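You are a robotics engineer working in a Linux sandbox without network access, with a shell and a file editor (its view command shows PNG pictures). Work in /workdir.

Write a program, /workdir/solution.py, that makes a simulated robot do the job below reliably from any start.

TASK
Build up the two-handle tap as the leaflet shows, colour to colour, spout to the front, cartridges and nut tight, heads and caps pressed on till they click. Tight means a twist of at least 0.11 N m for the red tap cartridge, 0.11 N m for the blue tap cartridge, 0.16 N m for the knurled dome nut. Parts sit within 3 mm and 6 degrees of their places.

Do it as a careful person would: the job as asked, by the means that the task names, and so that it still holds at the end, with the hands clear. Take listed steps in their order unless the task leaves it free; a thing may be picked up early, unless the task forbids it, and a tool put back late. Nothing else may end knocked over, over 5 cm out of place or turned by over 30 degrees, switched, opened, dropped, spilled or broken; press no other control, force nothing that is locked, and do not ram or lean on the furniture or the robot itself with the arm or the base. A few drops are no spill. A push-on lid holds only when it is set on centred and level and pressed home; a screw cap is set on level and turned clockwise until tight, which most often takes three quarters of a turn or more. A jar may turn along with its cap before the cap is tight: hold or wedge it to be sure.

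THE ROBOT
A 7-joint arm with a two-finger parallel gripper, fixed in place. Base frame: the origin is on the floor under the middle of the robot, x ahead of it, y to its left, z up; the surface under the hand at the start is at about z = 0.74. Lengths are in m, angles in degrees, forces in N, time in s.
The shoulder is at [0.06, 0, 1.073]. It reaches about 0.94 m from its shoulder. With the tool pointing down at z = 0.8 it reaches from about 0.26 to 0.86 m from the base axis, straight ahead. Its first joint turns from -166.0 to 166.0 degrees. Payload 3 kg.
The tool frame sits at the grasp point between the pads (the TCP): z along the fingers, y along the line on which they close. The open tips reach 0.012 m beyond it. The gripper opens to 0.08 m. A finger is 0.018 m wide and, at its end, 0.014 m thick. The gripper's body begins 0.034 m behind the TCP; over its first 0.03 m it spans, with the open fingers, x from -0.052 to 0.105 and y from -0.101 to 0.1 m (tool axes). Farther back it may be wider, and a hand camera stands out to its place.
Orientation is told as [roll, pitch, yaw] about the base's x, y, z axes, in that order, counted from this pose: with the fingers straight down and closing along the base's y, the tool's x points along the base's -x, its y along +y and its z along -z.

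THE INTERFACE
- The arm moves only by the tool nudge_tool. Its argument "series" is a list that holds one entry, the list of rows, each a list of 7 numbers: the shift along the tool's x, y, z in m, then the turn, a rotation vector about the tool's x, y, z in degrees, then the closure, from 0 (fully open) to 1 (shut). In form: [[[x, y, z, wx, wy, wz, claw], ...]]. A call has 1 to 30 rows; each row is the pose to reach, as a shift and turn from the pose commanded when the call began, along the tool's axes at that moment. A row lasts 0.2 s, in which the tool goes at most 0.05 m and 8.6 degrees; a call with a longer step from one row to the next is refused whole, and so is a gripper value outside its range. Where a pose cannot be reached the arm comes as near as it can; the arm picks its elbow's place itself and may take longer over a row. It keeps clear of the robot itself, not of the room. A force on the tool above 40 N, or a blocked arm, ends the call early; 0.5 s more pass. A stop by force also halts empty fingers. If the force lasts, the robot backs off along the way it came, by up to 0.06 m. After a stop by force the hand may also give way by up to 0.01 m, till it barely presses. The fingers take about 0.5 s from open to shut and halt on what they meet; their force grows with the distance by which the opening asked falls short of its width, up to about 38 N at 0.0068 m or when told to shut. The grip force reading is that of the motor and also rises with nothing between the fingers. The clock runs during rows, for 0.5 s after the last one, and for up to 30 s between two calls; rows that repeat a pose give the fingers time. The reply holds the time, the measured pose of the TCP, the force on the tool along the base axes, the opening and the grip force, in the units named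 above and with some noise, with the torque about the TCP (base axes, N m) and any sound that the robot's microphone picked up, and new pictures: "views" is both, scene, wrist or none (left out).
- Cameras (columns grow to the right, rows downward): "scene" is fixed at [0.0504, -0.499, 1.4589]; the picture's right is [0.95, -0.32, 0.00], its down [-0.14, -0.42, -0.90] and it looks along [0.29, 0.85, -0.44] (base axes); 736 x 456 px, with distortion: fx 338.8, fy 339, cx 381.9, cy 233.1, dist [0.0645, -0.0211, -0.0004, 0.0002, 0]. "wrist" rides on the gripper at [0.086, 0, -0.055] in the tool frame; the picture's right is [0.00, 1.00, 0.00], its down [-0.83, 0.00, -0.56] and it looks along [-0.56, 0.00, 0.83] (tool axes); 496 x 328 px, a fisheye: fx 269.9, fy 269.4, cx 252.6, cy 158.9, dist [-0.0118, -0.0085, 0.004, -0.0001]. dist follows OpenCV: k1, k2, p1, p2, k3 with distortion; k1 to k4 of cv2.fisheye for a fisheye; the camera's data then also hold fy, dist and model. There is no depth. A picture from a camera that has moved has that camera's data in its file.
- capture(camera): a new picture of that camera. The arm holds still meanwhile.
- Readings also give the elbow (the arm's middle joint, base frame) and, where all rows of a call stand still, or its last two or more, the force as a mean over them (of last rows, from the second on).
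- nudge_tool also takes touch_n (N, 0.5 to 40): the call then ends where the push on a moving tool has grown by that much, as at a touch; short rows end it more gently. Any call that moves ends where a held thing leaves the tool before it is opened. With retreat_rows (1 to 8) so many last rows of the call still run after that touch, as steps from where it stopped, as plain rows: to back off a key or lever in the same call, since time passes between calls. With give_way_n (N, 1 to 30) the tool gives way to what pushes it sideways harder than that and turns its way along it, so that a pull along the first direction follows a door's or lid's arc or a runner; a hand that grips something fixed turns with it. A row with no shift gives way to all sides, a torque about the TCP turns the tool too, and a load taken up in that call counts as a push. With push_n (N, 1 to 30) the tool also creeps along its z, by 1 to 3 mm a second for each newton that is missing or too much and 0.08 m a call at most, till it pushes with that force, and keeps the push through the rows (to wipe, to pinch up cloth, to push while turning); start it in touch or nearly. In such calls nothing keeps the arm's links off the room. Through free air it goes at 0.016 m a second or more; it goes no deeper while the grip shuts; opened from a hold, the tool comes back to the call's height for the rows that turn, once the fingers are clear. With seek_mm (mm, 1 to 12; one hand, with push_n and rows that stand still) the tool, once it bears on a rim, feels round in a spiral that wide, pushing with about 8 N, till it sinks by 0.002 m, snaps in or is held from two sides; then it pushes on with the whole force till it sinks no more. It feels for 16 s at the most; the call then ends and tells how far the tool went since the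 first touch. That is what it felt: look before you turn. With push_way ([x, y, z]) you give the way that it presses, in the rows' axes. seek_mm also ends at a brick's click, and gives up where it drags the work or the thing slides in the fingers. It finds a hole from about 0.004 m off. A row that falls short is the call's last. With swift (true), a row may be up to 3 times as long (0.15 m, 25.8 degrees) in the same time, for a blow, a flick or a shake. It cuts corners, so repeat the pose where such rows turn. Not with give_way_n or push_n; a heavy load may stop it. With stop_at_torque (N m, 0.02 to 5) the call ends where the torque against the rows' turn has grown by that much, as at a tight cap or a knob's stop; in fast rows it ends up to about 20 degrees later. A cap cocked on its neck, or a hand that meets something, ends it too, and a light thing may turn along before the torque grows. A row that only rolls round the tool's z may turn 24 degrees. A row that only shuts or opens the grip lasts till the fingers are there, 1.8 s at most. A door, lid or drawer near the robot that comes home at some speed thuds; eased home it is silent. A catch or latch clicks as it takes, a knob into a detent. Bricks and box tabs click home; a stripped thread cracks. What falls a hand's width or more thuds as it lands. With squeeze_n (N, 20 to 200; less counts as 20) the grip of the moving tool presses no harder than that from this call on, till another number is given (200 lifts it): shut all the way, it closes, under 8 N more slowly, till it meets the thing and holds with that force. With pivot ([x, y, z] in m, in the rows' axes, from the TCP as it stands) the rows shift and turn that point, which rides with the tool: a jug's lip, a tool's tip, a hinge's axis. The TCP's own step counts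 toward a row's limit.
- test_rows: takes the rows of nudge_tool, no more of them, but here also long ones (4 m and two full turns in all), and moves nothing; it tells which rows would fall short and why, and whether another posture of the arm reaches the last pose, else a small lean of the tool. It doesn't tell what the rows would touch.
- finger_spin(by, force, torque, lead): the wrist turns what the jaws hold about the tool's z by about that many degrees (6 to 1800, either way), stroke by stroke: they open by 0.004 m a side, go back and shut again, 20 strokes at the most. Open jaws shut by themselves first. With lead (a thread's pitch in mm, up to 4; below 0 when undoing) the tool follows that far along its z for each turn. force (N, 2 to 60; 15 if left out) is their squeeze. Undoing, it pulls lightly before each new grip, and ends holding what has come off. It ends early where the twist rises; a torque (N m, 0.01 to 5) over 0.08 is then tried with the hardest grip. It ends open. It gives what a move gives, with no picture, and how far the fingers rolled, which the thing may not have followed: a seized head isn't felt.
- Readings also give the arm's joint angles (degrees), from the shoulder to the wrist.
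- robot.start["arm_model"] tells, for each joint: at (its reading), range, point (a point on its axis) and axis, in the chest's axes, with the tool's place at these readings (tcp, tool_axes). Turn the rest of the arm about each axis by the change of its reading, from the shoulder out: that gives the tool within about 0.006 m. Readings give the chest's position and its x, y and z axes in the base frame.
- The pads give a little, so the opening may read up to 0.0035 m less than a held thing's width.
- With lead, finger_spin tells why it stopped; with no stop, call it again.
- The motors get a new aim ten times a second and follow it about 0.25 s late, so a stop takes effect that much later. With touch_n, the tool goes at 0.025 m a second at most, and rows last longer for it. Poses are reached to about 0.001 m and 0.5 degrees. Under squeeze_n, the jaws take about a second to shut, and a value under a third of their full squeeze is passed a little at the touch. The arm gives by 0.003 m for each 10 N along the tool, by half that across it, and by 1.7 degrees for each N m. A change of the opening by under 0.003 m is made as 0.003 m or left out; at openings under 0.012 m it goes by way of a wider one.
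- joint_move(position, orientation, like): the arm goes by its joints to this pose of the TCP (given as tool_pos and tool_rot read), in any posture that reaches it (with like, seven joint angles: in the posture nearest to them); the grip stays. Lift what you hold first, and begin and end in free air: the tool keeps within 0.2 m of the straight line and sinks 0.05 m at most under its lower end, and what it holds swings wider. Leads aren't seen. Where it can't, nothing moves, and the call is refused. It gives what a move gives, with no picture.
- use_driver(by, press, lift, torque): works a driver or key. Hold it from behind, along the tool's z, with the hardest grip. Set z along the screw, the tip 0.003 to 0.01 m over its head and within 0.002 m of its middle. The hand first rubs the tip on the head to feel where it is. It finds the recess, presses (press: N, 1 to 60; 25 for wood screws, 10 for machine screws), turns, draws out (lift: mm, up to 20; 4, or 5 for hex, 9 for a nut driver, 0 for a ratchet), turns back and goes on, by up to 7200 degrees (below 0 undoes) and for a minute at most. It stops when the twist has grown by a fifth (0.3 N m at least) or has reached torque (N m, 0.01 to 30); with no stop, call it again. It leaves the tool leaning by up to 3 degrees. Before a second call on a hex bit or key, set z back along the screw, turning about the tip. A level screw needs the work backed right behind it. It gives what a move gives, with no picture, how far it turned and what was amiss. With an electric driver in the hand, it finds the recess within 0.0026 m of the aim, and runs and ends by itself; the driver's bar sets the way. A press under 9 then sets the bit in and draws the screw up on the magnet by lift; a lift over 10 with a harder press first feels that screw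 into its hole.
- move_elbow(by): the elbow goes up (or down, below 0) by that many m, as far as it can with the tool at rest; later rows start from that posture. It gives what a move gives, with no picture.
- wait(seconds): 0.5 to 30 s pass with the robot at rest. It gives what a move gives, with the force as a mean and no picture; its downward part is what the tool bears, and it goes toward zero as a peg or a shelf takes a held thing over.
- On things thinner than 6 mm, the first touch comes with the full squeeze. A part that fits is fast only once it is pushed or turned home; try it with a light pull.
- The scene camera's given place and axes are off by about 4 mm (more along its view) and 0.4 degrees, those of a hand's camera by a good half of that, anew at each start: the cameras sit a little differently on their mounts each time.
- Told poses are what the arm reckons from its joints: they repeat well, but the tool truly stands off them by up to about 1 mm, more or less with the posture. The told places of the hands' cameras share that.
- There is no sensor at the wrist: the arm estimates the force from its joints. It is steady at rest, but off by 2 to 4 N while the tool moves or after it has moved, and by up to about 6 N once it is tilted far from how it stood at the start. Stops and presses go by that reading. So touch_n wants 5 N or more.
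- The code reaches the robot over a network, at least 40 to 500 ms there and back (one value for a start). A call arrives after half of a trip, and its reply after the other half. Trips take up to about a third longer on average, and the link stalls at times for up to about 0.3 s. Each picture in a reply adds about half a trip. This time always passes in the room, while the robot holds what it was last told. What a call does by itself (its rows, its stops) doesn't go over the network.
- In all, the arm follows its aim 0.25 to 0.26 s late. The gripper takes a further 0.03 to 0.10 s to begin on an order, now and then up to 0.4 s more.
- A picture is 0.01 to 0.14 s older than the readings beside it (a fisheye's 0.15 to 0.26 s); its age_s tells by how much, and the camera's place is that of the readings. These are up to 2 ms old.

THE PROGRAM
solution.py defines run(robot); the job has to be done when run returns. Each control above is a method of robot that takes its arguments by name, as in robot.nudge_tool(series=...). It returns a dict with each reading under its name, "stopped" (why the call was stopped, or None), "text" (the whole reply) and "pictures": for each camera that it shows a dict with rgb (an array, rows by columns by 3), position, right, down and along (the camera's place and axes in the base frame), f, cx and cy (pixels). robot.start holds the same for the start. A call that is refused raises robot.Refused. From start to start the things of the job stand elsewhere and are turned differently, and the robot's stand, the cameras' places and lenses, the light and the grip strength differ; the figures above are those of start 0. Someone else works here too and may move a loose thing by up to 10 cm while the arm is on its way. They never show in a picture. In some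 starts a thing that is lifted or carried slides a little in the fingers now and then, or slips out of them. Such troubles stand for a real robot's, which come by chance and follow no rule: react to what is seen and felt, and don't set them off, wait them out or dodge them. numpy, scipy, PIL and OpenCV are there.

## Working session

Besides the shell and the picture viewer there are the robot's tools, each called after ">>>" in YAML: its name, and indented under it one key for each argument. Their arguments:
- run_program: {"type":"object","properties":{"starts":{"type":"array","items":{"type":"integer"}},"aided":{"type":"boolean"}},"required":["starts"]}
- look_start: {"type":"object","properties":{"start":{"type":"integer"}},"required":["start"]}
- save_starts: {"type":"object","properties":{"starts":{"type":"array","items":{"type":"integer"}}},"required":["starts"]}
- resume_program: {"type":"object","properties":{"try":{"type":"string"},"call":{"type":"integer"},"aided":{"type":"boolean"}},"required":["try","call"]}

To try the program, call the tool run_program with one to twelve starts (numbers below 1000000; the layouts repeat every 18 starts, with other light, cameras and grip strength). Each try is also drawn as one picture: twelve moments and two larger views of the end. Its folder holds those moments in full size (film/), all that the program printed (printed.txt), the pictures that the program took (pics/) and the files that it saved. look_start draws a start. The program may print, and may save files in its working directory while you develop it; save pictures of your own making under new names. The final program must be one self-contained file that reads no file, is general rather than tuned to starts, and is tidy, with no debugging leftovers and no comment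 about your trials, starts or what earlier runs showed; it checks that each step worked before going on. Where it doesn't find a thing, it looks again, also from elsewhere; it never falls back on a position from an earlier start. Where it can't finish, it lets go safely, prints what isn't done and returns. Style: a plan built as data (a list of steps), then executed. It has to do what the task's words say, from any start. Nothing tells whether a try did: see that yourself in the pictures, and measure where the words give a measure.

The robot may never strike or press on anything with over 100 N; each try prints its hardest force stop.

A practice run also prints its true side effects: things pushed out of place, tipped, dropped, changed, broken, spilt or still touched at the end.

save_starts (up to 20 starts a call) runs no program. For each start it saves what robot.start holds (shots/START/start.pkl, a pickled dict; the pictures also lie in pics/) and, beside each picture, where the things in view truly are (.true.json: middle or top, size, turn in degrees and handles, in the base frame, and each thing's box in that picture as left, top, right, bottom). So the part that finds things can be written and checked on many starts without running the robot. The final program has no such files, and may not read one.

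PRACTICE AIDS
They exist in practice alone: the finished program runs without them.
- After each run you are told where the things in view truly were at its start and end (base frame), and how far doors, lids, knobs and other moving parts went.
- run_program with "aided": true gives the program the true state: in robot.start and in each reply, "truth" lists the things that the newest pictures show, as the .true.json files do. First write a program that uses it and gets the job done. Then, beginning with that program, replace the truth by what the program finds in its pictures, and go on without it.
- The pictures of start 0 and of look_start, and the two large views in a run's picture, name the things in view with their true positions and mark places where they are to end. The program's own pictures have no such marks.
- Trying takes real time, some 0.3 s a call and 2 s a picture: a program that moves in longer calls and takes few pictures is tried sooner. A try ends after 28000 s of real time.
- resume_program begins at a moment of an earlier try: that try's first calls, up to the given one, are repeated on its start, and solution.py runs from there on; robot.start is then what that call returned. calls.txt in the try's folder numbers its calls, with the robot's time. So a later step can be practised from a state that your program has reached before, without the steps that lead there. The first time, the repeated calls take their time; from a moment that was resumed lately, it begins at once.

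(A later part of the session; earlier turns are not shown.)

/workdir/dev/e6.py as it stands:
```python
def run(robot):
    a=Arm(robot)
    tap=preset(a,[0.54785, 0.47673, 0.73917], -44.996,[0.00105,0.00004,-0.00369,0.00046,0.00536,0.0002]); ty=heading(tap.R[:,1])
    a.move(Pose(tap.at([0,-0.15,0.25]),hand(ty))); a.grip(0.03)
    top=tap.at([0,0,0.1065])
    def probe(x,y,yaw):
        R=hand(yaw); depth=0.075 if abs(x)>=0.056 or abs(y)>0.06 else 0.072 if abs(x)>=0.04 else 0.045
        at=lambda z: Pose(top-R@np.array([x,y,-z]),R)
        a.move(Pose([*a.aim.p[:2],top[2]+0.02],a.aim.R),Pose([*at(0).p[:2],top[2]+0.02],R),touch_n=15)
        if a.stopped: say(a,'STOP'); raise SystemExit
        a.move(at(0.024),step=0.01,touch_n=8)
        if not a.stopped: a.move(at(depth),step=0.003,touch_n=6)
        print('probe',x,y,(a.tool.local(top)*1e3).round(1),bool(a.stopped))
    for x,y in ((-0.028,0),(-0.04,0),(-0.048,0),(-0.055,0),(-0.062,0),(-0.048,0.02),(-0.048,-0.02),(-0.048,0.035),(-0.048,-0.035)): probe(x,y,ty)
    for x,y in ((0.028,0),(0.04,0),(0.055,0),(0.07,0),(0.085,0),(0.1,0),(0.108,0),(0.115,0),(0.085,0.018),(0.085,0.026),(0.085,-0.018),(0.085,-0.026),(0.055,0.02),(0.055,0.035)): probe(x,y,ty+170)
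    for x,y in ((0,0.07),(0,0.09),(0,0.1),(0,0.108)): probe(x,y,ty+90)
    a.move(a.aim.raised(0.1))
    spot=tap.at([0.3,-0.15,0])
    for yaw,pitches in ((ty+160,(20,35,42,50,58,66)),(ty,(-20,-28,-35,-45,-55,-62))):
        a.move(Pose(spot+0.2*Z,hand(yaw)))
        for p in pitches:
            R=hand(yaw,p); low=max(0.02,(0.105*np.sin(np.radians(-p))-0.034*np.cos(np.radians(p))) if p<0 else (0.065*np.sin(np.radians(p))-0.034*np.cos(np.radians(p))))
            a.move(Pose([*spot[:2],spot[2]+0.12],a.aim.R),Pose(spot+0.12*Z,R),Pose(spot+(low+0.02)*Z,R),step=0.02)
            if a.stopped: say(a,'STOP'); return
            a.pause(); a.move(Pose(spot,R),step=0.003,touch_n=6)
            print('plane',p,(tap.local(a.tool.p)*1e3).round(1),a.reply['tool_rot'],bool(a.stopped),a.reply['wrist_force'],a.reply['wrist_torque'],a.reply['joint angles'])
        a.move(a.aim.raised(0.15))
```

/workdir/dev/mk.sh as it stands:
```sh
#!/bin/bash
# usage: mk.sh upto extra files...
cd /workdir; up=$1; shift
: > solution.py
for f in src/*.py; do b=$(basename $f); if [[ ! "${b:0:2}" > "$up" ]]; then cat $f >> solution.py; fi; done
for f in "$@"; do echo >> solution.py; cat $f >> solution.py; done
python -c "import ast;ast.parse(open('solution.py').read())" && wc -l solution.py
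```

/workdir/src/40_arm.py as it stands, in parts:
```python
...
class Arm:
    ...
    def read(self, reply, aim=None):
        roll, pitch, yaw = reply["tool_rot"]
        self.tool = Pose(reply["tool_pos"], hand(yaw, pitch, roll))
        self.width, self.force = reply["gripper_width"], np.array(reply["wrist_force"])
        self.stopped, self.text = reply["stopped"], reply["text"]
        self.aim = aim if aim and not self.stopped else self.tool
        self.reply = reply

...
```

>>> run_program:
  starts: [3]

```text
start 3: the program ran to its end; ended at 286 s after 76 calls; force stops 0; side effects: tp leaflet is still touched; picture: runs/017_start3/film.png
truly, at the start (base frame, m): base ring middle [0.379, 0.54, 0.744], turned 1.0 degrees; valve shroud middle [0.185, 0.508, 0.756], turned -49.0 degrees; base ring middle [0.213, 0.597, 0.744], turned -166.0 degrees; valve shroud middle [0.283, 0.516, 0.756], turned 123.0 degrees; glide ring middle [0.532, 0.372, 0.742], turned 162.0 degrees; glide ring middle [0.58, 0.283, 0.742], turned -115.0 degrees; swivel spout middle [0.783, 0.308, 0.794], turned -46.0 degrees; red tap cartridge middle [0.39, 0.641, 0.77], turned -47.0 degrees; red tap head middle [0.357, 0.341, 0.754], turned -34.0 degrees; red index cap middle [0.41, 0.451, 0.747], turned -97.0 degrees; blue tap cartridge middle [0.349, 0.685, 0.77], turned -47.0 degrees; blue tap head middle [0.309, 0.434, 0.754], turned -49.0 degrees; blue index cap middle [0.384, 0.41, 0.747], turned 53.0 degrees; knurled dome nut middle [0.684, 0.324, 0.752], turned -25.0 degrees
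truly, at the end (base frame, m): base ring middle [0.379, 0.54, 0.744], turned 1.0 degrees; valve shroud middle [0.185, 0.508, 0.756], turned -49.0 degrees; base ring middle [0.213, 0.597, 0.744], turned -166.0 degrees; valve shroud middle [0.283, 0.516, 0.756], turned 123.0 degrees; glide ring middle [0.532, 0.372, 0.742], turned 162.0 degrees; glide ring middle [0.58, 0.283, 0.742], turned -115.0 degrees; swivel spout middle [0.783, 0.308, 0.794], turned -46.0 degrees; red tap cartridge middle [0.39, 0.641, 0.77], turned -47.0 degrees; red tap head middle [0.357, 0.341, 0.754], turned -34.0 degrees; red index cap middle [0.41, 0.451, 0.747], turned -97.0 degrees; blue tap cartridge middle [0.349, 0.685, 0.77], turned -47.0 degrees; blue tap head middle [0.309, 0.434, 0.754], turned -49.0 degrees; blue index cap middle [0.384, 0.41, 0.747], turned 53.0 degrees; knurled dome nut middle [0.684, 0.324, 0.752], turned -25.0 degrees; tap leaflet middle [0.676, 0.62, 0.881], turned -45.0 degrees; valve block middle [0.37, 0.663, 0.748], turned -47.0 degrees
probe -0.028 0 [-27.9   0.4 -43.6] False
probe -0.04 0 [-39.9  -0.3 -43.7] True
probe -0.048 0 [-48.   -0.  -43.6] True
probe -0.055 0 [-55.3  -0.3 -43.9] True
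probe -0.062 0 [-61.8   0.5 -57.7] True
probe -0.048 0.02 [-47.5  21.  -56.8] True
probe -0.048 -0.02 [-47.7 -20.6 -43.8] True
probe -0.048 0.035 [-48.1  34.4 -71.6] False
probe -0.048 -0.035 [-47.4 -35.5 -72.6] False
probe 0.028 0 [ 28.2  -0.5 -45.1] False
probe 0.04 0 [ 40.3   0.3 -49.1] True
probe 0.055 0 [ 54.8   0.7 -72.1] False
probe 0.07 0 [ 69.4  -0.2 -69.3] True
probe 0.085 0 [ 85.2   0.5 -51.2] True
probe 0.1 0 [100.6  -0.3 -47.4] True
probe 0.108 0 [108.   -0.5 -59.4] True
probe 0.115 0 [ 1.15e+02 -1.00e-01 -7.53e+01] False
probe 0.085 0.018 [ 84.8  19.5 -63.5] True
probe 0.085 0.026 [ 84.5  25.4 -76.5] False
probe 0.085 -0.018 [ 84.2 -19.1 -65.1] True
probe 0.085 -0.026 [ 85.5 -25.6 -74.9] False
probe 0.055 0.02 [ 54.6  20.4 -72.7] False
probe 0.055 0.035 [ 55.6  34.6 -71.5] False
probe 0 0.07 [-0.4 70.3 15.3] True
probe 0 0.09 [ 0.6 94.7 19.6] True
[STOP] t285.9 p[0.6242, 0.5521, 0.8817] r[-4.5, -0.4, 135.1] F[-2.3, -3.7, 4.2] T[0.66, -0.34, 0.05] w0.0295 g0.0 stopped in row 3: the force on the tool changed by as much as was asked; the commanded pose now lies on the row's line, as far along as the tool got
```

```bash
cd /workdir && python - <<'E'
s=open('dev/e6.py').read().split('\n')
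s=[l for l in s if not l.startswith('    for x,y in ((-0.028') and not l.startswith('    for x,y in ((0.028')]
s='\n'.join(s).replace('probe(x,y,ty+90)','probe(x,y,ty-90)')
open('dev/e6.py','w').write(s)
E
dev/mk.sh 40 dev/x0.py dev/e6.py
```

```text
595 solution.py
```

>>> run_program:
  starts: [3]

```text
start 3: the program ran to its end; ended at 157 s after 58 calls; force stops 2, the hardest at 40 N; side effects: none; picture: runs/018_start3/film.png
truly, at the start (base frame, m): base ring middle [0.379, 0.54, 0.744], turned 1.0 degrees; valve shroud middle [0.185, 0.508, 0.756], turned -49.0 degrees; base ring middle [0.213, 0.597, 0.744], turned -166.0 degrees; valve shroud middle [0.283, 0.516, 0.756], turned 123.0 degrees; glide ring middle [0.532, 0.372, 0.742], turned 162.0 degrees; glide ring middle [0.58, 0.283, 0.742], turned -115.0 degrees; swivel spout middle [0.783, 0.308, 0.794], turned -46.0 degrees; red tap cartridge middle [0.39, 0.641, 0.77], turned -47.0 degrees; red tap head middle [0.357, 0.341, 0.754], turned -34.0 degrees; red index cap middle [0.41, 0.451, 0.747], turned -97.0 degrees; blue tap cartridge middle [0.349, 0.685, 0.77], turned -47.0 degrees; blue tap head middle [0.309, 0.434, 0.754], turned -49.0 degrees; blue index cap middle [0.384, 0.41, 0.747], turned 53.0 degrees; knurled dome nut middle [0.684, 0.324, 0.752], turned -25.0 degrees
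truly, at the end (base frame, m): base ring middle [0.379, 0.54, 0.744], turned 1.0 degrees; valve shroud middle [0.185, 0.508, 0.756], turned -49.0 degrees; base ring middle [0.213, 0.597, 0.744], turned -166.0 degrees; valve shroud middle [0.283, 0.516, 0.756], turned 123.0 degrees; glide ring middle [0.532, 0.372, 0.742], turned 162.0 degrees; glide ring middle [0.58, 0.283, 0.742], turned -115.0 degrees; swivel spout middle [0.783, 0.308, 0.794], turned -46.0 degrees; red tap cartridge middle [0.39, 0.641, 0.77], turned -47.0 degrees; red tap head middle [0.357, 0.341, 0.754], turned -34.0 degrees; red index cap middle [0.41, 0.451, 0.747], turned -97.0 degrees; blue tap cartridge middle [0.349, 0.685, 0.77], turned -47.0 degrees; blue tap head middle [0.309, 0.434, 0.754], turned -49.0 degrees; blue index cap middle [0.384, 0.41, 0.747], turned 53.0 degrees; knurled dome nut middle [0.684, 0.324, 0.752], turned -25.0 degrees; spout rest middle [0.786, 0.311, 0.763], turned -46.0 degrees
probe 0 0.07 [ -0.1  70.1 -32.7] True
probe 0 0.09 [  0.3  89.1 -32.8] True
probe 0 0.1 [  0.4 100.8 -36.2] True
probe 0 0.108 [  0.3 108.3 -52.8] True
plane 20 [ 299.2 -150.1   15.5] [0.0, 19.7, -154.9] True [-0.8, 2.2, 2.3] [-0.4, -0.04, -0.17] [5.2, 40.7, 7.3, 121.7, -12.2, -1.2, -182.9]
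plane 35 [ 300.6 -150.3   15.8] [-0.1, 35.2, -155.0] True [0.5, 0.7, 2.5] [-0.29, 0.22, 0.07] [3.0, 45.2, 8.4, 125.7, -10.2, -24.7, -187.2]
plane 42 [ 301.7 -148.9   16. ] [0.0, 41.5, -155.1] False [0.6, 1.9, 3.0] [-0.35, 0.27, 0.0] [-9.8, 51.0, 24.3, 125.9, 4.0, -33.2, -209.5]
plane 50 [ 304.2 -146.4  112.4] [-1.1, 48.0, -155.4] False [-0.5, 0.0, 1.0] [-0.18, 0.19, 0.01] [-19.3, 40.4, 33.6, 133.3, 2.0, -33.4, -208.4]
plane 58 [ 307.  -145.9  168.7] [-1.4, 52.4, -154.9] False [-0.8, 2.1, 0.3] [-0.52, 0.04, -0.19] [-28.3, 36.0, 42.6, 136.3, 1.2, -33.1, -209.4]
plane 66 [ 308.2 -144.8  207.9] [-2.6, 55.9, -155.0] False [1.0, 1.1, -0.3] [-0.14, 0.28, -0.08] [-35.7, 34.0, 49.8, 137.7, -1.0, -32.7, -208.9]
plane -20 [ 299.9 -152.3   27.1] [0.7, -18.8, 45.0] False [-1.6, -1.3, 2.2] [-0.08, -0.12, 0.1] [-13.5, 42.1, 23.7, 120.4, -21.9, 6.8, -21.1]
plane -28 [ 299.9 -151.1   15.9] [0.1, -27.8, 45.2] True [0.7, -0.4, 2.1] [-0.18, 0.13, 0.02] [-16.2, 46.2, 25.4, 122.8, -17.5, -6.1, -28.7]
plane -35 [ 300.  -150.1   16.1] [0.0, -34.8, 44.7] True [1.1, 0.4, 0.7] [-0.19, 0.19, -0.07] [-21.1, 50.0, 29.3, 124.1, -17.2, -14.3, -33.1]
plane -45 [ 300.1 -150.7   33.6] [0.5, -44.9, 44.6] True [-0.2, 1.7, -0.4] [-0.28, 0.1, -0.03] [-31.1, 55.5, 36.8, 126.2, -22.3, -22.2, -37.1]
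plane -55 [ 300.1 -149.6   50.8] [-0.7, -54.9, 45.8] True [0.5, 2.5, -0.4] [-0.27, 0.11, -0.19] [-37.7, 61.8, 41.0, 126.5, -30.4, -29.4, -38.7]
plane -62 [ 299.9 -150.1   64.9] [0.1, -62.1, 44.8] True [0.2, 0.6, 0.1] [-0.28, 0.22, 0.0] [-42.7, 67.3, 44.2, 126.5, -36.5, -32.9, -39.8]
```

```bash
cd /workdir && cut -c1-220 runs/018_start3/calls.txt | sed -n 14,60p; python - <<'E'
import pickle
d=pickle.load(open('data/3.pkl','rb'))
print(d['start']['arm_model']); print([k for k in d['start']]); print(d['start']['text'])
E
```

```text
14 42.7 s nudge_tool
15 44.1 s nudge_tool
16 50.9 s nudge_tool
17 52.1 s nudge_tool
18 55.7 s nudge_tool
19 57.0 s wait
20 60.0 s nudge_tool
21 63.8 s nudge_tool
22 65.1 s wait
23 68.0 s nudge_tool
24 71.6 s nudge_tool
25 72.9 s wait
26 75.7 s nudge_tool
27 78.7 s nudge_tool
28 80.0 s wait
29 82.0 s nudge_tool
30 84.3 s nudge_tool
31 85.6 s wait
32 87.4 s nudge_tool
33 89.2 s nudge_tool
34 91.3 s nudge_tool
35 92.6 s wait
36 94.3 s nudge_tool
37 96.0 s nudge_tool
38 97.7 s nudge_tool
39 103.7 s nudge_tool
40 107.5 s nudge_tool
41 108.8 s wait
42 113.6 s nudge_tool
43 117.2 s nudge_tool
44 118.5 s wait
45 122.5 s nudge_tool
46 126.2 s nudge_tool
47 127.5 s wait
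48 131.3 s nudge_tool
49 134.7 s nudge_tool
50 136.0 s wait
51 139.9 s nudge_tool
52 142.9 s nudge_tool
53 144.2 s wait
54 147.7 s nudge_tool
55 150.5 s nudge_tool
56 151.8 s wait
57 155.2 s nudge_tool
58 156.8 s nudge_tool
{'at': [38.75, -16.32, 1.46, 130.71, 0.44, 65.63, 39.93], 'range': [[-164.0, 164.0], [-99.0, 99.0], [-164.0, 164.0], [6.0, 174.0], [-164.0, 164.0], [-33.0, 179.0], [-209.0, 119.0]], 'point': [[0.06, 0.0, 0.0], [0.06, 0.0, 0.0], [-0.0093, -0.0556, 0.3033], [0.0512, -0.0044, 0.3264], [0.3449, 0.2426, 0.243], [0.3449, 0.2426, 0.243], [0.4123, 0.2991, 0.136]], 'axis': [[0.0, 0.0, 1.0], [-0.6259, 0.7799, 0.0], [-0.2192, -0.1759, 0.9597], [-0.6448, 0.7644, -0.0072], [0.6981, 0.585, -0.413], [-0.6423, 0.7664, -0.0001], [-0.0003, -0.0004, -1.0]], 'slides': [False, False, False, False, False, False, False], 'tcp': [0.4123, 0.2991, 0.036], 'tool_axes': [[-1.0, -0.0006, 0.0003], [-0.0006, 1.0, -0.0004], [-0.0003, -0.0004, -1.0]]}
['stopped', 'text', 'time', 'tool_pos', 'tool_rot', 'wrist_force', 'wrist_torque', 'gripper_width', 'gripper_force', 'joint angles', 'elbow', 'chest position', 'chest axes', 'truth', 'pictures', 'arm_model']
time: 0.0
tool_pos: [0.4124, 0.299, 1.1088]
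tool_rot: [0.0, 0.0, 0.0]
wrist_force: [0.0, 0.0, 0.0]
wrist_torque: [0.0, 0.0, 0.0]
gripper_width: 0.0799
gripper_force: 0.0
joint angles: [38.7, -16.3, 1.5, 130.7, 0.4, 65.6, 39.9]
elbow: [0.0511, -0.0039, 1.3991]
chest position: [-0.0001, -0.0001, 1.0729]
chest axes: [[1.0, -0.0002, 0.0], [0.0002, 1.0, 0.0], [0.0, 0.0, 1.0]]
```

View /workdir/runs/018_start3/film.png

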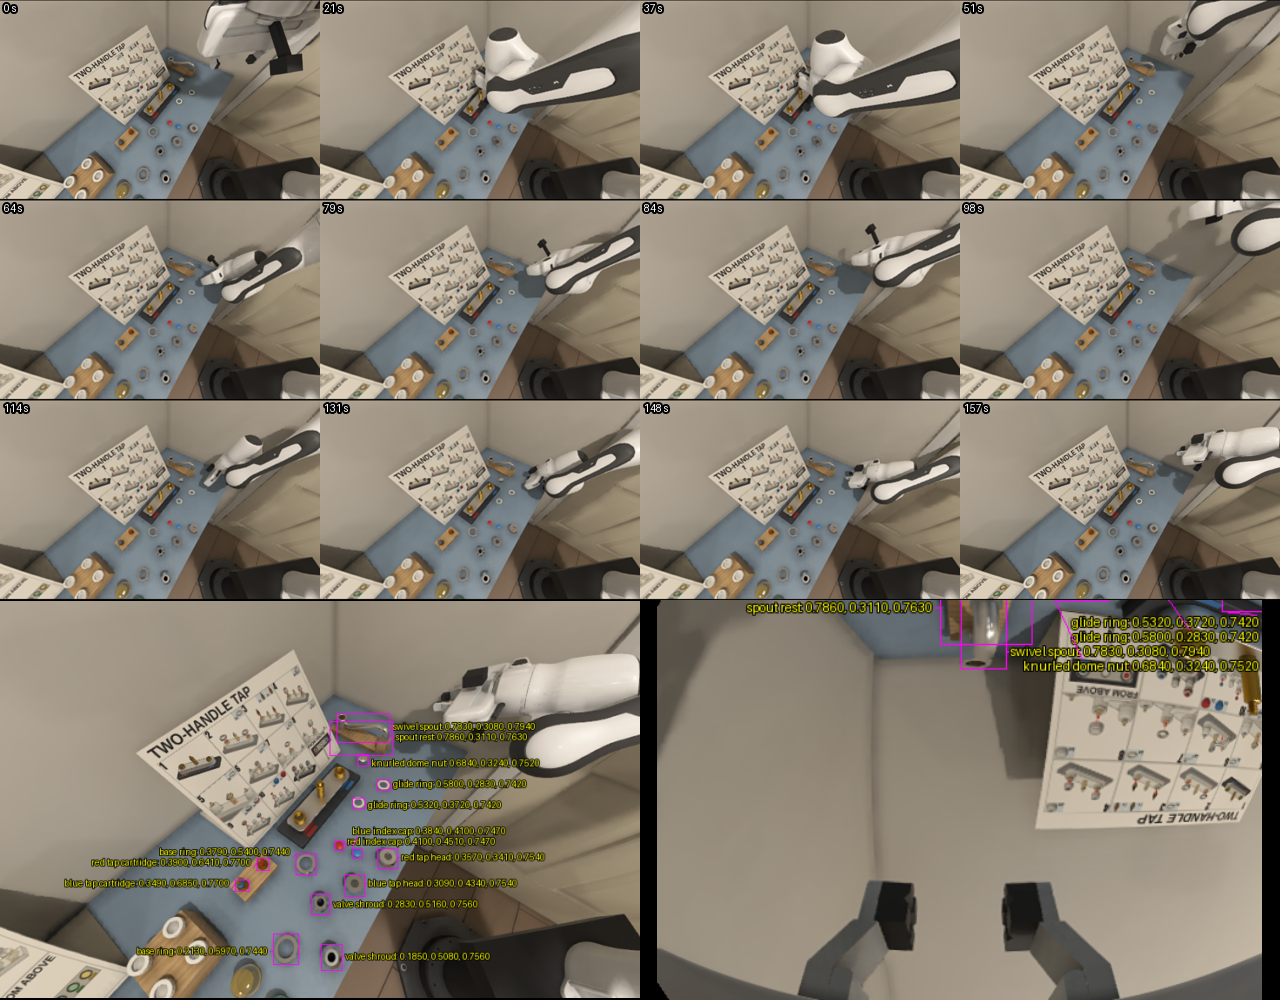

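```bash
cd /workdir && ls runs/018_start3 && cat > dev/rec.py <<'E'


class Recorder:
    SKIP=('time','tool_pos','tool_rot','wrist_force','wrist_torque','gripper_width','gripper_force','joint angles','elbow','chest position','chest axes',"joints allow a turn about the tool's z of",'truth')
    def __init__(self,robot):
        self._r=robot; self.start=robot.start; self.Refused=robot.Refused; self._n=0; self._f=open('trace.txt','w'); self._pics=[]; self._last=robot.start
    def note(self,*a):
        print('#',*a,file=self._f,flush=True)
    def __getattr__(self,name):
        def call(**kw):
            try: r=getattr(self._r,name)(**kw)
            except Exception as e:
                print(name,'REFUSED',e,file=self._f,flush=True); raise
            self._n+=1
            a={k:(f'{len(v[0])}rows claw{v[0][-1][6]:.2f}' if k=='series' else v) for k,v in kw.items()}
            extra=' | '.join(l for l in r.get('text','').split('\n') if l.split(':')[0] not in self.SKIP)[:400]
            s=''
            if 'tool_pos' in r:
                self._last=r
                s=f"t{r['time']} p{r['tool_pos']} r{r['tool_rot']} F{r['wrist_force']} Tz{r['wrist_torque'][2]} w{r['gripper_width']} j{[round(j) for j in r['joint angles']]}"
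            if r.get('pictures'):
                self._pics.append((self._n,{**{k:v for k,v in self._last.items() if k!='pictures'},**r})); extra=f'pic {len(self._pics)-1}'
            print(self._n,name,*(f'{k}={v}' for k,v in a.items()),s,extra,file=self._f,flush=True)
            return r
        return call
_run=run
def run(robot):
    import pickle,builtins
    rec=Recorder(robot); global print
    def print(*a,**k):
        if 'file' not in k: builtins.print('#',*a,file=rec._f,flush=True)
        builtins.print(*a,**k)
    try: _run(rec)
    finally: pickle.dump(dict(start=robot.start,pics=rec._pics,dump=globals().get('DUMP')),open('rec.pkl','wb'))
E
dev/mk.sh 40 dev/x0.py dev/e6.py dev/rec.py
```

```text
calls.txt
film
film.png
pics
printed.txt
solution.py
630 solution.py
```

>>> run_program:
  starts: [3]

```text
start 3: the program ran to its end; ended at 157 s after 58 calls; force stops 0; side effects: none; picture: runs/019_start3/film.png
truly, at the start (base frame, m): base ring middle [0.379, 0.54, 0.744], turned 1.0 degrees; valve shroud middle [0.185, 0.508, 0.756], turned -49.0 degrees; base ring middle [0.213, 0.597, 0.744], turned -166.0 degrees; valve shroud middle [0.283, 0.516, 0.756], turned 123.0 degrees; glide ring middle [0.532, 0.372, 0.742], turned 162.0 degrees; glide ring middle [0.58, 0.283, 0.742], turned -115.0 degrees; swivel spout middle [0.783, 0.308, 0.794], turned -46.0 degrees; red tap cartridge middle [0.39, 0.641, 0.77], turned -47.0 degrees; red tap head middle [0.357, 0.341, 0.754], turned -34.0 degrees; red index cap middle [0.41, 0.451, 0.747], turned -97.0 degrees; blue tap cartridge middle [0.349, 0.685, 0.77], turned -47.0 degrees; blue tap head middle [0.309, 0.434, 0.754], turned -49.0 degrees; blue index cap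 middle [0.384, 0.41, 0.747], turned 53.0 degrees; knurled dome nut middle [0.684, 0.324, 0.752], turned -25.0 degrees
truly, at the end (base frame, m): base ring middle [0.379, 0.54, 0.744], turned 1.0 degrees; valve shroud middle [0.185, 0.508, 0.756], turned -49.0 degrees; base ring middle [0.213, 0.597, 0.744], turned -166.0 degrees; valve shroud middle [0.283, 0.516, 0.756], turned 123.0 degrees; glide ring middle [0.532, 0.372, 0.742], turned 162.0 degrees; glide ring middle [0.58, 0.283, 0.742], turned -115.0 degrees; swivel spout middle [0.783, 0.308, 0.794], turned -46.0 degrees; red tap cartridge middle [0.39, 0.641, 0.77], turned -47.0 degrees; red tap head middle [0.357, 0.341, 0.754], turned -34.0 degrees; red index cap middle [0.41, 0.451, 0.747], turned -97.0 degrees; blue tap cartridge middle [0.349, 0.685, 0.77], turned -47.0 degrees; blue tap head middle [0.309, 0.434, 0.754], turned -49.0 degrees; blue index cap middle [0.384, 0.41, 0.747], turned 53.0 degrees; knurled dome nut middle [0.684, 0.324, 0.752], turned -25.0 degrees; spout rest middle [0.786, 0.311, 0.763], turned -46.0 degrees
probe 0 0.07 [  0.   69.8 -33. ] True
probe 0 0.09 [ -0.   90.2 -32.8] True
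probe 0 0.1 [  0.3  99.7 -34.8] True
probe 0 0.108 [  0.3 108.7 -53.1] True
plane 20 [ 299.9 -150.6   15.6] [0.0, 19.7, -154.9] True [-1.0, 1.0, 3.4] [-0.13, 0.03, -0.09] [4.9, 40.7, 7.4, 121.8, -12.4, -1.4, -182.9]
plane 35 [ 299.9 -150.3   15.8] [0.0, 34.9, -155.0] True [0.3, 0.7, 0.5] [-0.26, 0.13, -0.08] [3.4, 45.1, 8.2, 125.8, -10.2, -24.4, -187.0]
plane 42 [ 301.9 -148.7   16. ] [-0.2, 41.7, -155.2] False [-0.2, 0.4, 3.2] [-0.27, 0.22, -0.02] [-9.7, 51.0, 23.9, 125.9, 2.8, -33.3, -208.4]
plane 50 [ 304.7 -146.2  108.6] [-1.1, 47.7, -155.2] False [-0.1, 0.3, 1.2] [-0.14, 0.18, -0.04] [-19.1, 40.8, 33.3, 133.0, 1.8, -33.2, -208.4]
plane 58 [ 307.4 -144.4  166.6] [-2.0, 52.3, -155.2] False [1.0, 1.9, 1.6] [-0.24, 0.22, -0.21] [-28.6, 36.6, 42.9, 135.8, 1.2, -32.8, -209.8]
plane 66 [ 308.6 -144.9  207.1] [-2.6, 56.3, -155.1] False [1.4, 1.0, 1.6] [-0.29, 0.55, 0.02] [-35.6, 34.5, 49.7, 137.6, -1.3, -33.3, -209.0]
plane -20 [ 298.9 -152.5   26.8] [0.5, -18.7, 45.5] False [0.0, -1.2, 2.3] [0.0, 0.04, 0.19] [-13.0, 42.0, 23.3, 120.5, -21.6, 6.6, -21.5]
plane -28 [ 299.9 -151.    16. ] [0.4, -27.6, 44.7] True [-0.1, -0.2, 3.5] [-0.34, 0.18, -0.04] [-16.1, 46.1, 25.4, 122.7, -16.5, -5.8, -29.1]
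plane -35 [ 299.9 -150.3   16.2] [-0.1, -34.9, 45.0] True [0.6, 0.7, 1.6] [-0.18, 0.24, 0.01] [-21.4, 50.1, 29.6, 124.2, -16.5, -14.3, -34.2]
plane -45 [ 299.7 -150.3   33.5] [0.2, -45.0, 45.0] True [-0.8, 1.2, 0.6] [-0.27, 0.1, -0.07] [-31.2, 55.6, 37.1, 126.2, -21.6, -22.3, -38.1]
plane -55 [ 300.3 -149.6   51. ] [-0.3, -55.0, 45.3] True [0.4, 2.1, -0.9] [-0.26, 0.13, -0.2] [-38.0, 62.1, 41.4, 126.7, -29.6, -29.4, -39.5]
plane -62 [ 300.4 -149.7   63.5] [0.6, -61.3, 44.1] True [0.0, 0.3, -0.9] [-0.22, 0.02, -0.05] [-42.5, 67.0, 44.4, 126.7, -34.6, -32.5, -40.7]
```

```bash
cd /workdir && cut -c1-420 runs/019_start3/trace.txt | sed -n '19,60p'
```

```text
15 nudge_tool series=3rows claw0.62 t44.6 p[0.4719, 0.4012, 0.892] r[-0.4, -0.1, -45.1] F[-1.0, 1.0, -2.5] Tz-0.01 w0.0295 j[57, 20, -13, 122, 6, 40, 85] 
16 nudge_tool series=30rows claw0.62 t51.3 p[0.6433, 0.1746, 0.9347] r[0.1, -0.5, -170.3] F[-2.0, 1.8, -1.2] Tz0.04 w0.0295 j[5, 20, 12, 113, -6, 48, -169] 
17 nudge_tool series=2rows claw0.62 t52.5 p[0.6552, 0.1597, 0.9382] r[0.1, -0.5, -154.9] F[0.2, -0.5, -1.3] Tz0.31 w0.0295 j[2, 21, 14, 111, -7, 49, -186] 
18 nudge_tool series=13rows claw0.62 t55.9 p[0.6532, 0.1584, 0.7781] r[0.0, 19.8, -155.0] F[0.5, 0.9, 0.8] Tz-0.05 w0.0295 j[4, 37, 9, 123, -11, 1, -184] 
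19 wait seconds=0.5 t57.2 p[0.6533, 0.1582, 0.7784] r[0.0, 19.8, -155.0] F[0.3, 0.9, 0.7] Tz-0.07 w0.0295 j[4, 37, 9, 123, -11, 1, -184] mean force: [0.36, 0.89, 0.64]
20 nudge_tool series=14rows claw0.62 touch_n=6 t60.2 p[0.6534, 0.1582, 0.7548] r[0.0, 19.7, -154.9] F[-1.0, 1.0, 3.4] Tz-0.09 w0.0295 j[5, 41, 7, 122, -12, -1, -183] stopped in row 11: the force on the tool changed by as much as was asked; the commanded pose now lies on the row's line, as far along as the tool got
# plane 20 [ 299.9 -150.6   15.6] [0.0, 19.7, -154.9] True [-1.0, 1.0, 3.4] [-0.13, 0.03, -0.09] [4.9, 40.7, 7.4, 121.8, -12.4, -1.4, -182.9]
21 nudge_tool series=15rows claw0.62 t64.1 p[0.6543, 0.1586, 0.7789] r[-0.1, 35.0, -155.0] F[-0.7, 0.2, -0.9] Tz-0.09 w0.0295 j[2, 41, 9, 128, -10, -22, -187] 
22 wait seconds=0.5 t65.4 p[0.6543, 0.1585, 0.7789] r[0.0, 35.0, -155.0] F[-0.6, 0.2, -1.0] Tz-0.08 w0.0295 j[2, 41, 9, 128, -10, -22, -187] mean force: [-0.59, 0.23, -0.93]
23 nudge_tool series=14rows claw0.62 touch_n=6 t68.3 p[0.6537, 0.1584, 0.755] r[0.0, 34.9, -155.0] F[0.3, 0.7, 0.5] Tz-0.08 w0.0295 j[3, 45, 8, 126, -10, -24, -187] stopped in row 10: the force on the tool changed by as much as was asked; the commanded pose now lies on the row's line, as far along as the tool got
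# plane 35 [ 299.9 -150.3   15.8] [0.0, 34.9, -155.0] True [0.3, 0.7, 0.5] [-0.26, 0.13, -0.08] [3.4, 45.1, 8.2, 125.8, -10.2, -24.4, -187.0]
24 nudge_tool series=14rows claw0.62 t71.9 p[0.6547, 0.1589, 0.7796] r[0.0, 42.2, -155.1] F[-0.9, 1.0, 0.8] Tz-0.22 w0.0295 j[-1, 45, 13, 128, -8, -33, -192] 
25 wait seconds=0.5 t73.2 p[0.6546, 0.1588, 0.7792] r[0.0, 42.2, -155.1] F[-1.0, 0.5, 0.7] Tz-0.19 w0.0295 j[-1, 45, 12, 128, -8, -33, -191] mean force: [-0.94, 0.56, 0.74]
26 nudge_tool series=14rows claw0.62 touch_n=6 t76.0 p[0.6562, 0.1581, 0.7552] r[-0.2, 41.7, -155.2] F[-0.2, 0.4, 3.2] Tz-0.02 w0.0295 j[-10, 51, 24, 126, 3, -33, -208] out of reach, approached as far as the arm can: row 10 (row 10: joint 6, 7 at its end (1 is at the shoulder); short by 0.004 m and 1.0 degrees)
# plane 42 [ 301.9 -148.7   16. ] [-0.2, 41.7, -155.2] False [-0.2, 0.4, 3.2] [-0.27, 0.22, -0.02] [-9.7, 51.0, 23.9, 125.9, 2.8, -33.3, -208.4]
27 nudge_tool series=14rows claw0.62 t79.1 p[0.6591, 0.1579, 0.8614] r[-0.7, 48.1, -155.1] F[1.0, 2.2, 0.4] Tz-0.08 w0.0295 j[-20, 39, 35, 134, 3, -33, -209] out of reach, approached as far as the arm can: row 11 (row 11: joint 6, 7 at its end (1 is at the shoulder); short by 0.011 m and 1.0 degrees)
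28 wait seconds=0.5 t80.4 p[0.659, 0.1582, 0.8614] r[-0.7, 48.1, -155.0] F[1.0, 2.2, 0.6] Tz-0.08 w0.0295 j[-20, 39, 35, 134, 3, -33, -209] mean force: [1.03, 2.14, 0.52]
29 nudge_tool series=26rows claw0.62 touch_n=6 t82.4 p[0.66, 0.1579, 0.8478] r[-1.1, 47.7, -155.2] F[-0.1, 0.3, 1.2] Tz-0.04 w0.0295 j[-19, 41, 33, 133, 2, -33, -208] out of reach, approached as far as the arm can: row 6 (row 6: joint 6, 7 at its end (1 is at the shoulder); short by 0.005 m and 1.0 degrees)
# plane 50 [ 304.7 -146.2  108.6] [-1.1, 47.7, -155.2] False [-0.1, 0.3, 1.2] [-0.14, 0.18, -0.04] [-19.1, 40.8, 33.3, 133.0, 1.8, -33.2, -208.4]
30 nudge_tool series=12rows claw0.62 t84.8 p[0.6614, 0.158, 0.926] r[-1.0, 53.2, -155.0] F[2.1, 0.9, 1.1] Tz-0.13 w0.0295 j[-30, 34, 45, 137, 3, -33, -210] out of reach, approached as far as the arm can: row 7 (row 7: joint 6, 7 at its end (1 is at the shoulder); short by 0.002 m and 3.0 degrees)
31 wait seconds=0.5 t86.1 p[0.6616, 0.1585, 0.9261] r[-1.0, 53.1, -154.9] F[1.8, 0.4, 1.2] Tz-0.12 w0.0295 j[-30, 34, 45, 137, 3, -33, -210] mean force: [1.8, 0.4, 1.17]
32 nudge_tool series=30rows claw0.62 touch_n=6 t87.9 p[0.6625, 0.1576, 0.9155] r[-1.5, 52.7, -154.8] F[1.2, 0.4, 2.1] Tz0.01 w0.0295 j[-29, 35, 44, 136, 2, -33, -210] out of reach, approached as far as the arm can: row 5 (row 5: joint 6, 7 at its end (1 is at the shoulder); short by 0.005 m and 1.0 degrees)
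33 nudge_tool series=7rows claw0.62 touch_n=6 t89.7 p[0.6631, 0.1573, 0.9058] r[-2.0, 52.3, -155.2] F[1.0, 1.9, 1.6] Tz-0.21 w0.0295 j[-29, 37, 43, 136, 1, -33, -210] out of reach, approached as far as the arm can: row 5 (row 5: joint 6, 7 at its end (1 is at the shoulder); short by 0.005 m and 1.0 degrees)
# plane 58 [ 307.4 -144.4  166.6] [-2.0, 52.3, -155.2] False [1.0, 1.9, 1.6] [-0.24, 0.22, -0.21] [-28.6, 36.6, 42.9, 135.8, 1.2, -32.8, -209.8]
34 nudge_tool series=10rows claw0.62 t91.8 p[0.6636, 0.1576, 0.9602] r[-2.1, 56.7, -155.2] F[0.5, 1.1, -0.1] Tz-0.15 w0.0295 j[-36, 32, 51, 138, 0, -33, -208] out of reach, approached as far as the arm can: row 6 (row 6: joint 6, 7 at its end (1 is at the shoulder); short by 0.002 m and 6.0 degrees)
35 wait seconds=0.5 t93.1 p[0.6635, 0.1579, 0.9602] r[-2.1, 56.7, -155.2] F[0.4, 1.0, -0.2] Tz-0.14 w0.0295 j[-36, 32, 51, 138, 0, -33, -208] mean force: [0.47, 1.04, -0.2]
36 nudge_tool series=30rows claw0.62 touch_n=6 t94.7 p[0.6639, 0.157, 0.9527] r[-2.6, 56.3, -155.1] F[-0.1, 0.6, 0.6] Tz-0.15 w0.0295 j[-36, 34, 50, 138, -1, -32, -209] out of reach, approached as far as the arm can: row 4 (row 4: joint 6, 7 at its end (1 is at the shoulder); short by 0.005 m and 1.0 degrees)
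37 nudge_tool series=13rows claw0.62 touch_n=6 t96.5 p[0.6636, 0.1561, 0.9463] r[-2.6, 56.3, -155.1] F[1.4, 1.0, 1.6] Tz0.02 w0.0295 j[-36, 34, 50, 138, -1, -33, -209] out of reach, approached as far as the arm can: row 4 (row 4: joint 6, 7 at its end (1 is at the shoulder); short by 0.005 m and 1.0 degrees)
# plane 66 [ 308.6 -144.9  207.1] [-2.6, 56.3, -155.1] False [1.4, 1.0, 1.6] [-0.29, 0.55, 0.02] [-35.6, 34.5, 49.7, 137.6, -1.3, -33.3, -209.0]
38 nudge_tool series=4rows claw0.62 t98.1 p[0.6789, 0.1618, 1.0953] r[-2.2, 56.0, -154.6] F[-0.4, 0.9, -1.8] Tz-0.15 w0.0295 j[-59, 17, 70, 133, -23, -13, -179] 
39 nudge_tool series=26rows claw0.62 t104.1 p[0.6613, 0.1592, 1.0134] r[1.8, 3.6, 45.9] F[-0.3, 0.2, 1.1] Tz0.29 w0.0295 j[-17, 22, 36, 102, -14, 65, -22] 
40 nudge_tool series=15rows claw0.62 t108.0 p[0.6525, 0.1573, 0.8244] r[1.3, -18.2, 45.1] F[0.1, -1.4, 0.7] Tz0.02 w0.0295 j[-19, 35, 31, 123, -18, 14, -23] 
41 wait seconds=0.5 t109.2 p[0.6523, 0.157, 0.8245] r[1.3, -18.2, 45.1] F[0.1, -1.4, 0.5] Tz0.04 w0.0295 j[-19, 35, 31, 123, -18, 14, -23] mean force: [0.15, -1.38, 0.47]
42 nudge_tool series=20rows claw0.62 touch_n=6 t114.0 p[0.6514, 0.1575, 0.766] r[0.5, -18.7, 45.5] F[0.0, -1.2, 2.3] Tz0.19 w0.0295 j[-13, 42, 23, 120, -22, 7, -22] 
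# plane -20 [ 298.9 -152.5   26.8] [0.5, -18.7, 45.5] False [0.0, -1.2, 2.3] [0.0, 0.04, 0.19] [-13.0, 42.0, 23.3, 120.5, -21.6, 6.6, -21.5]
43 nudge_tool series=14rows claw0.62 t117.7 p[0.6525, 0.1575, 0.7953] r[0.4, -27.2, 45.1] F[1.2, -0.4, -0.3] Tz-0.01 w0.0295 j[-20, 40, 30, 125, -16, -2, -29] 
44 wait seconds=0.5 t118.9 p[0.6524, 0.1574, 0.7956] r[0.5, -27.1, 45.0] F[1.2, -0.6, -0.5] Tz0.01 w0.0295 j[-20, 40, 30, 125, -16, -2, -29] mean force: [1.14, -0.62, -0.42]
45 nudge_tool series=16rows claw0.62 touch_n=6 t122.9 p[0.6531, 0.1579, 0.7552] r[0.4, -27.6, 44.7] F[-0.1, -0.2, 3.5] Tz-0.04 w0.0295 j[-16, 46, 25, 123, -16, -6, -29] stopped in row 16: the force on the tool changed by as much as was asked; the commanded pose now lies on the row's line, as far along as the tool got
# plane -28 [ 299.9 -151.    16. ] [0.4, -27.6, 44.7] True [-0.1, -0.2, 3.5] [-0.34, 0.18, -0.04] [-16.1, 46.1, 25.4, 122.7, -16.5, -5.8, -29.1]
46 nudge_tool series=14rows claw0.62 t126.5 p[0.6533, 0.1582, 0.7908] r[-0.2, -34.9, 45.0] F[1.5, 0.8, 0.4] Tz0.08 w0.0295 j[-24, 45, 33, 127, -16, -12, -33] 
47 wait seconds=0.5 t127.8 p[0.6535, 0.1582, 0.7913] r[-0.2, -34.9, 45.0] F[1.8, 0.7, 0.3] Tz0.09 w0.0295 j[-24, 45, 33, 127, -16, -12, -33] mean force: [1.81, 0.71, 0.34]
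48 nudge_tool series=18rows claw0.62 touch_n=6 t131.5 p[0.6537, 0.1584, 0.7554] r[-0.1, -34.9, 45.0] F[0.6, 0.7, 1.6] Tz0.01 w0.0295 j[-21, 50, 30, 124, -16, -14, -34] stopped in row 15: the force on the tool changed by as much as was asked; the commanded pose now lies on the row's line, as far along as the tool got
```

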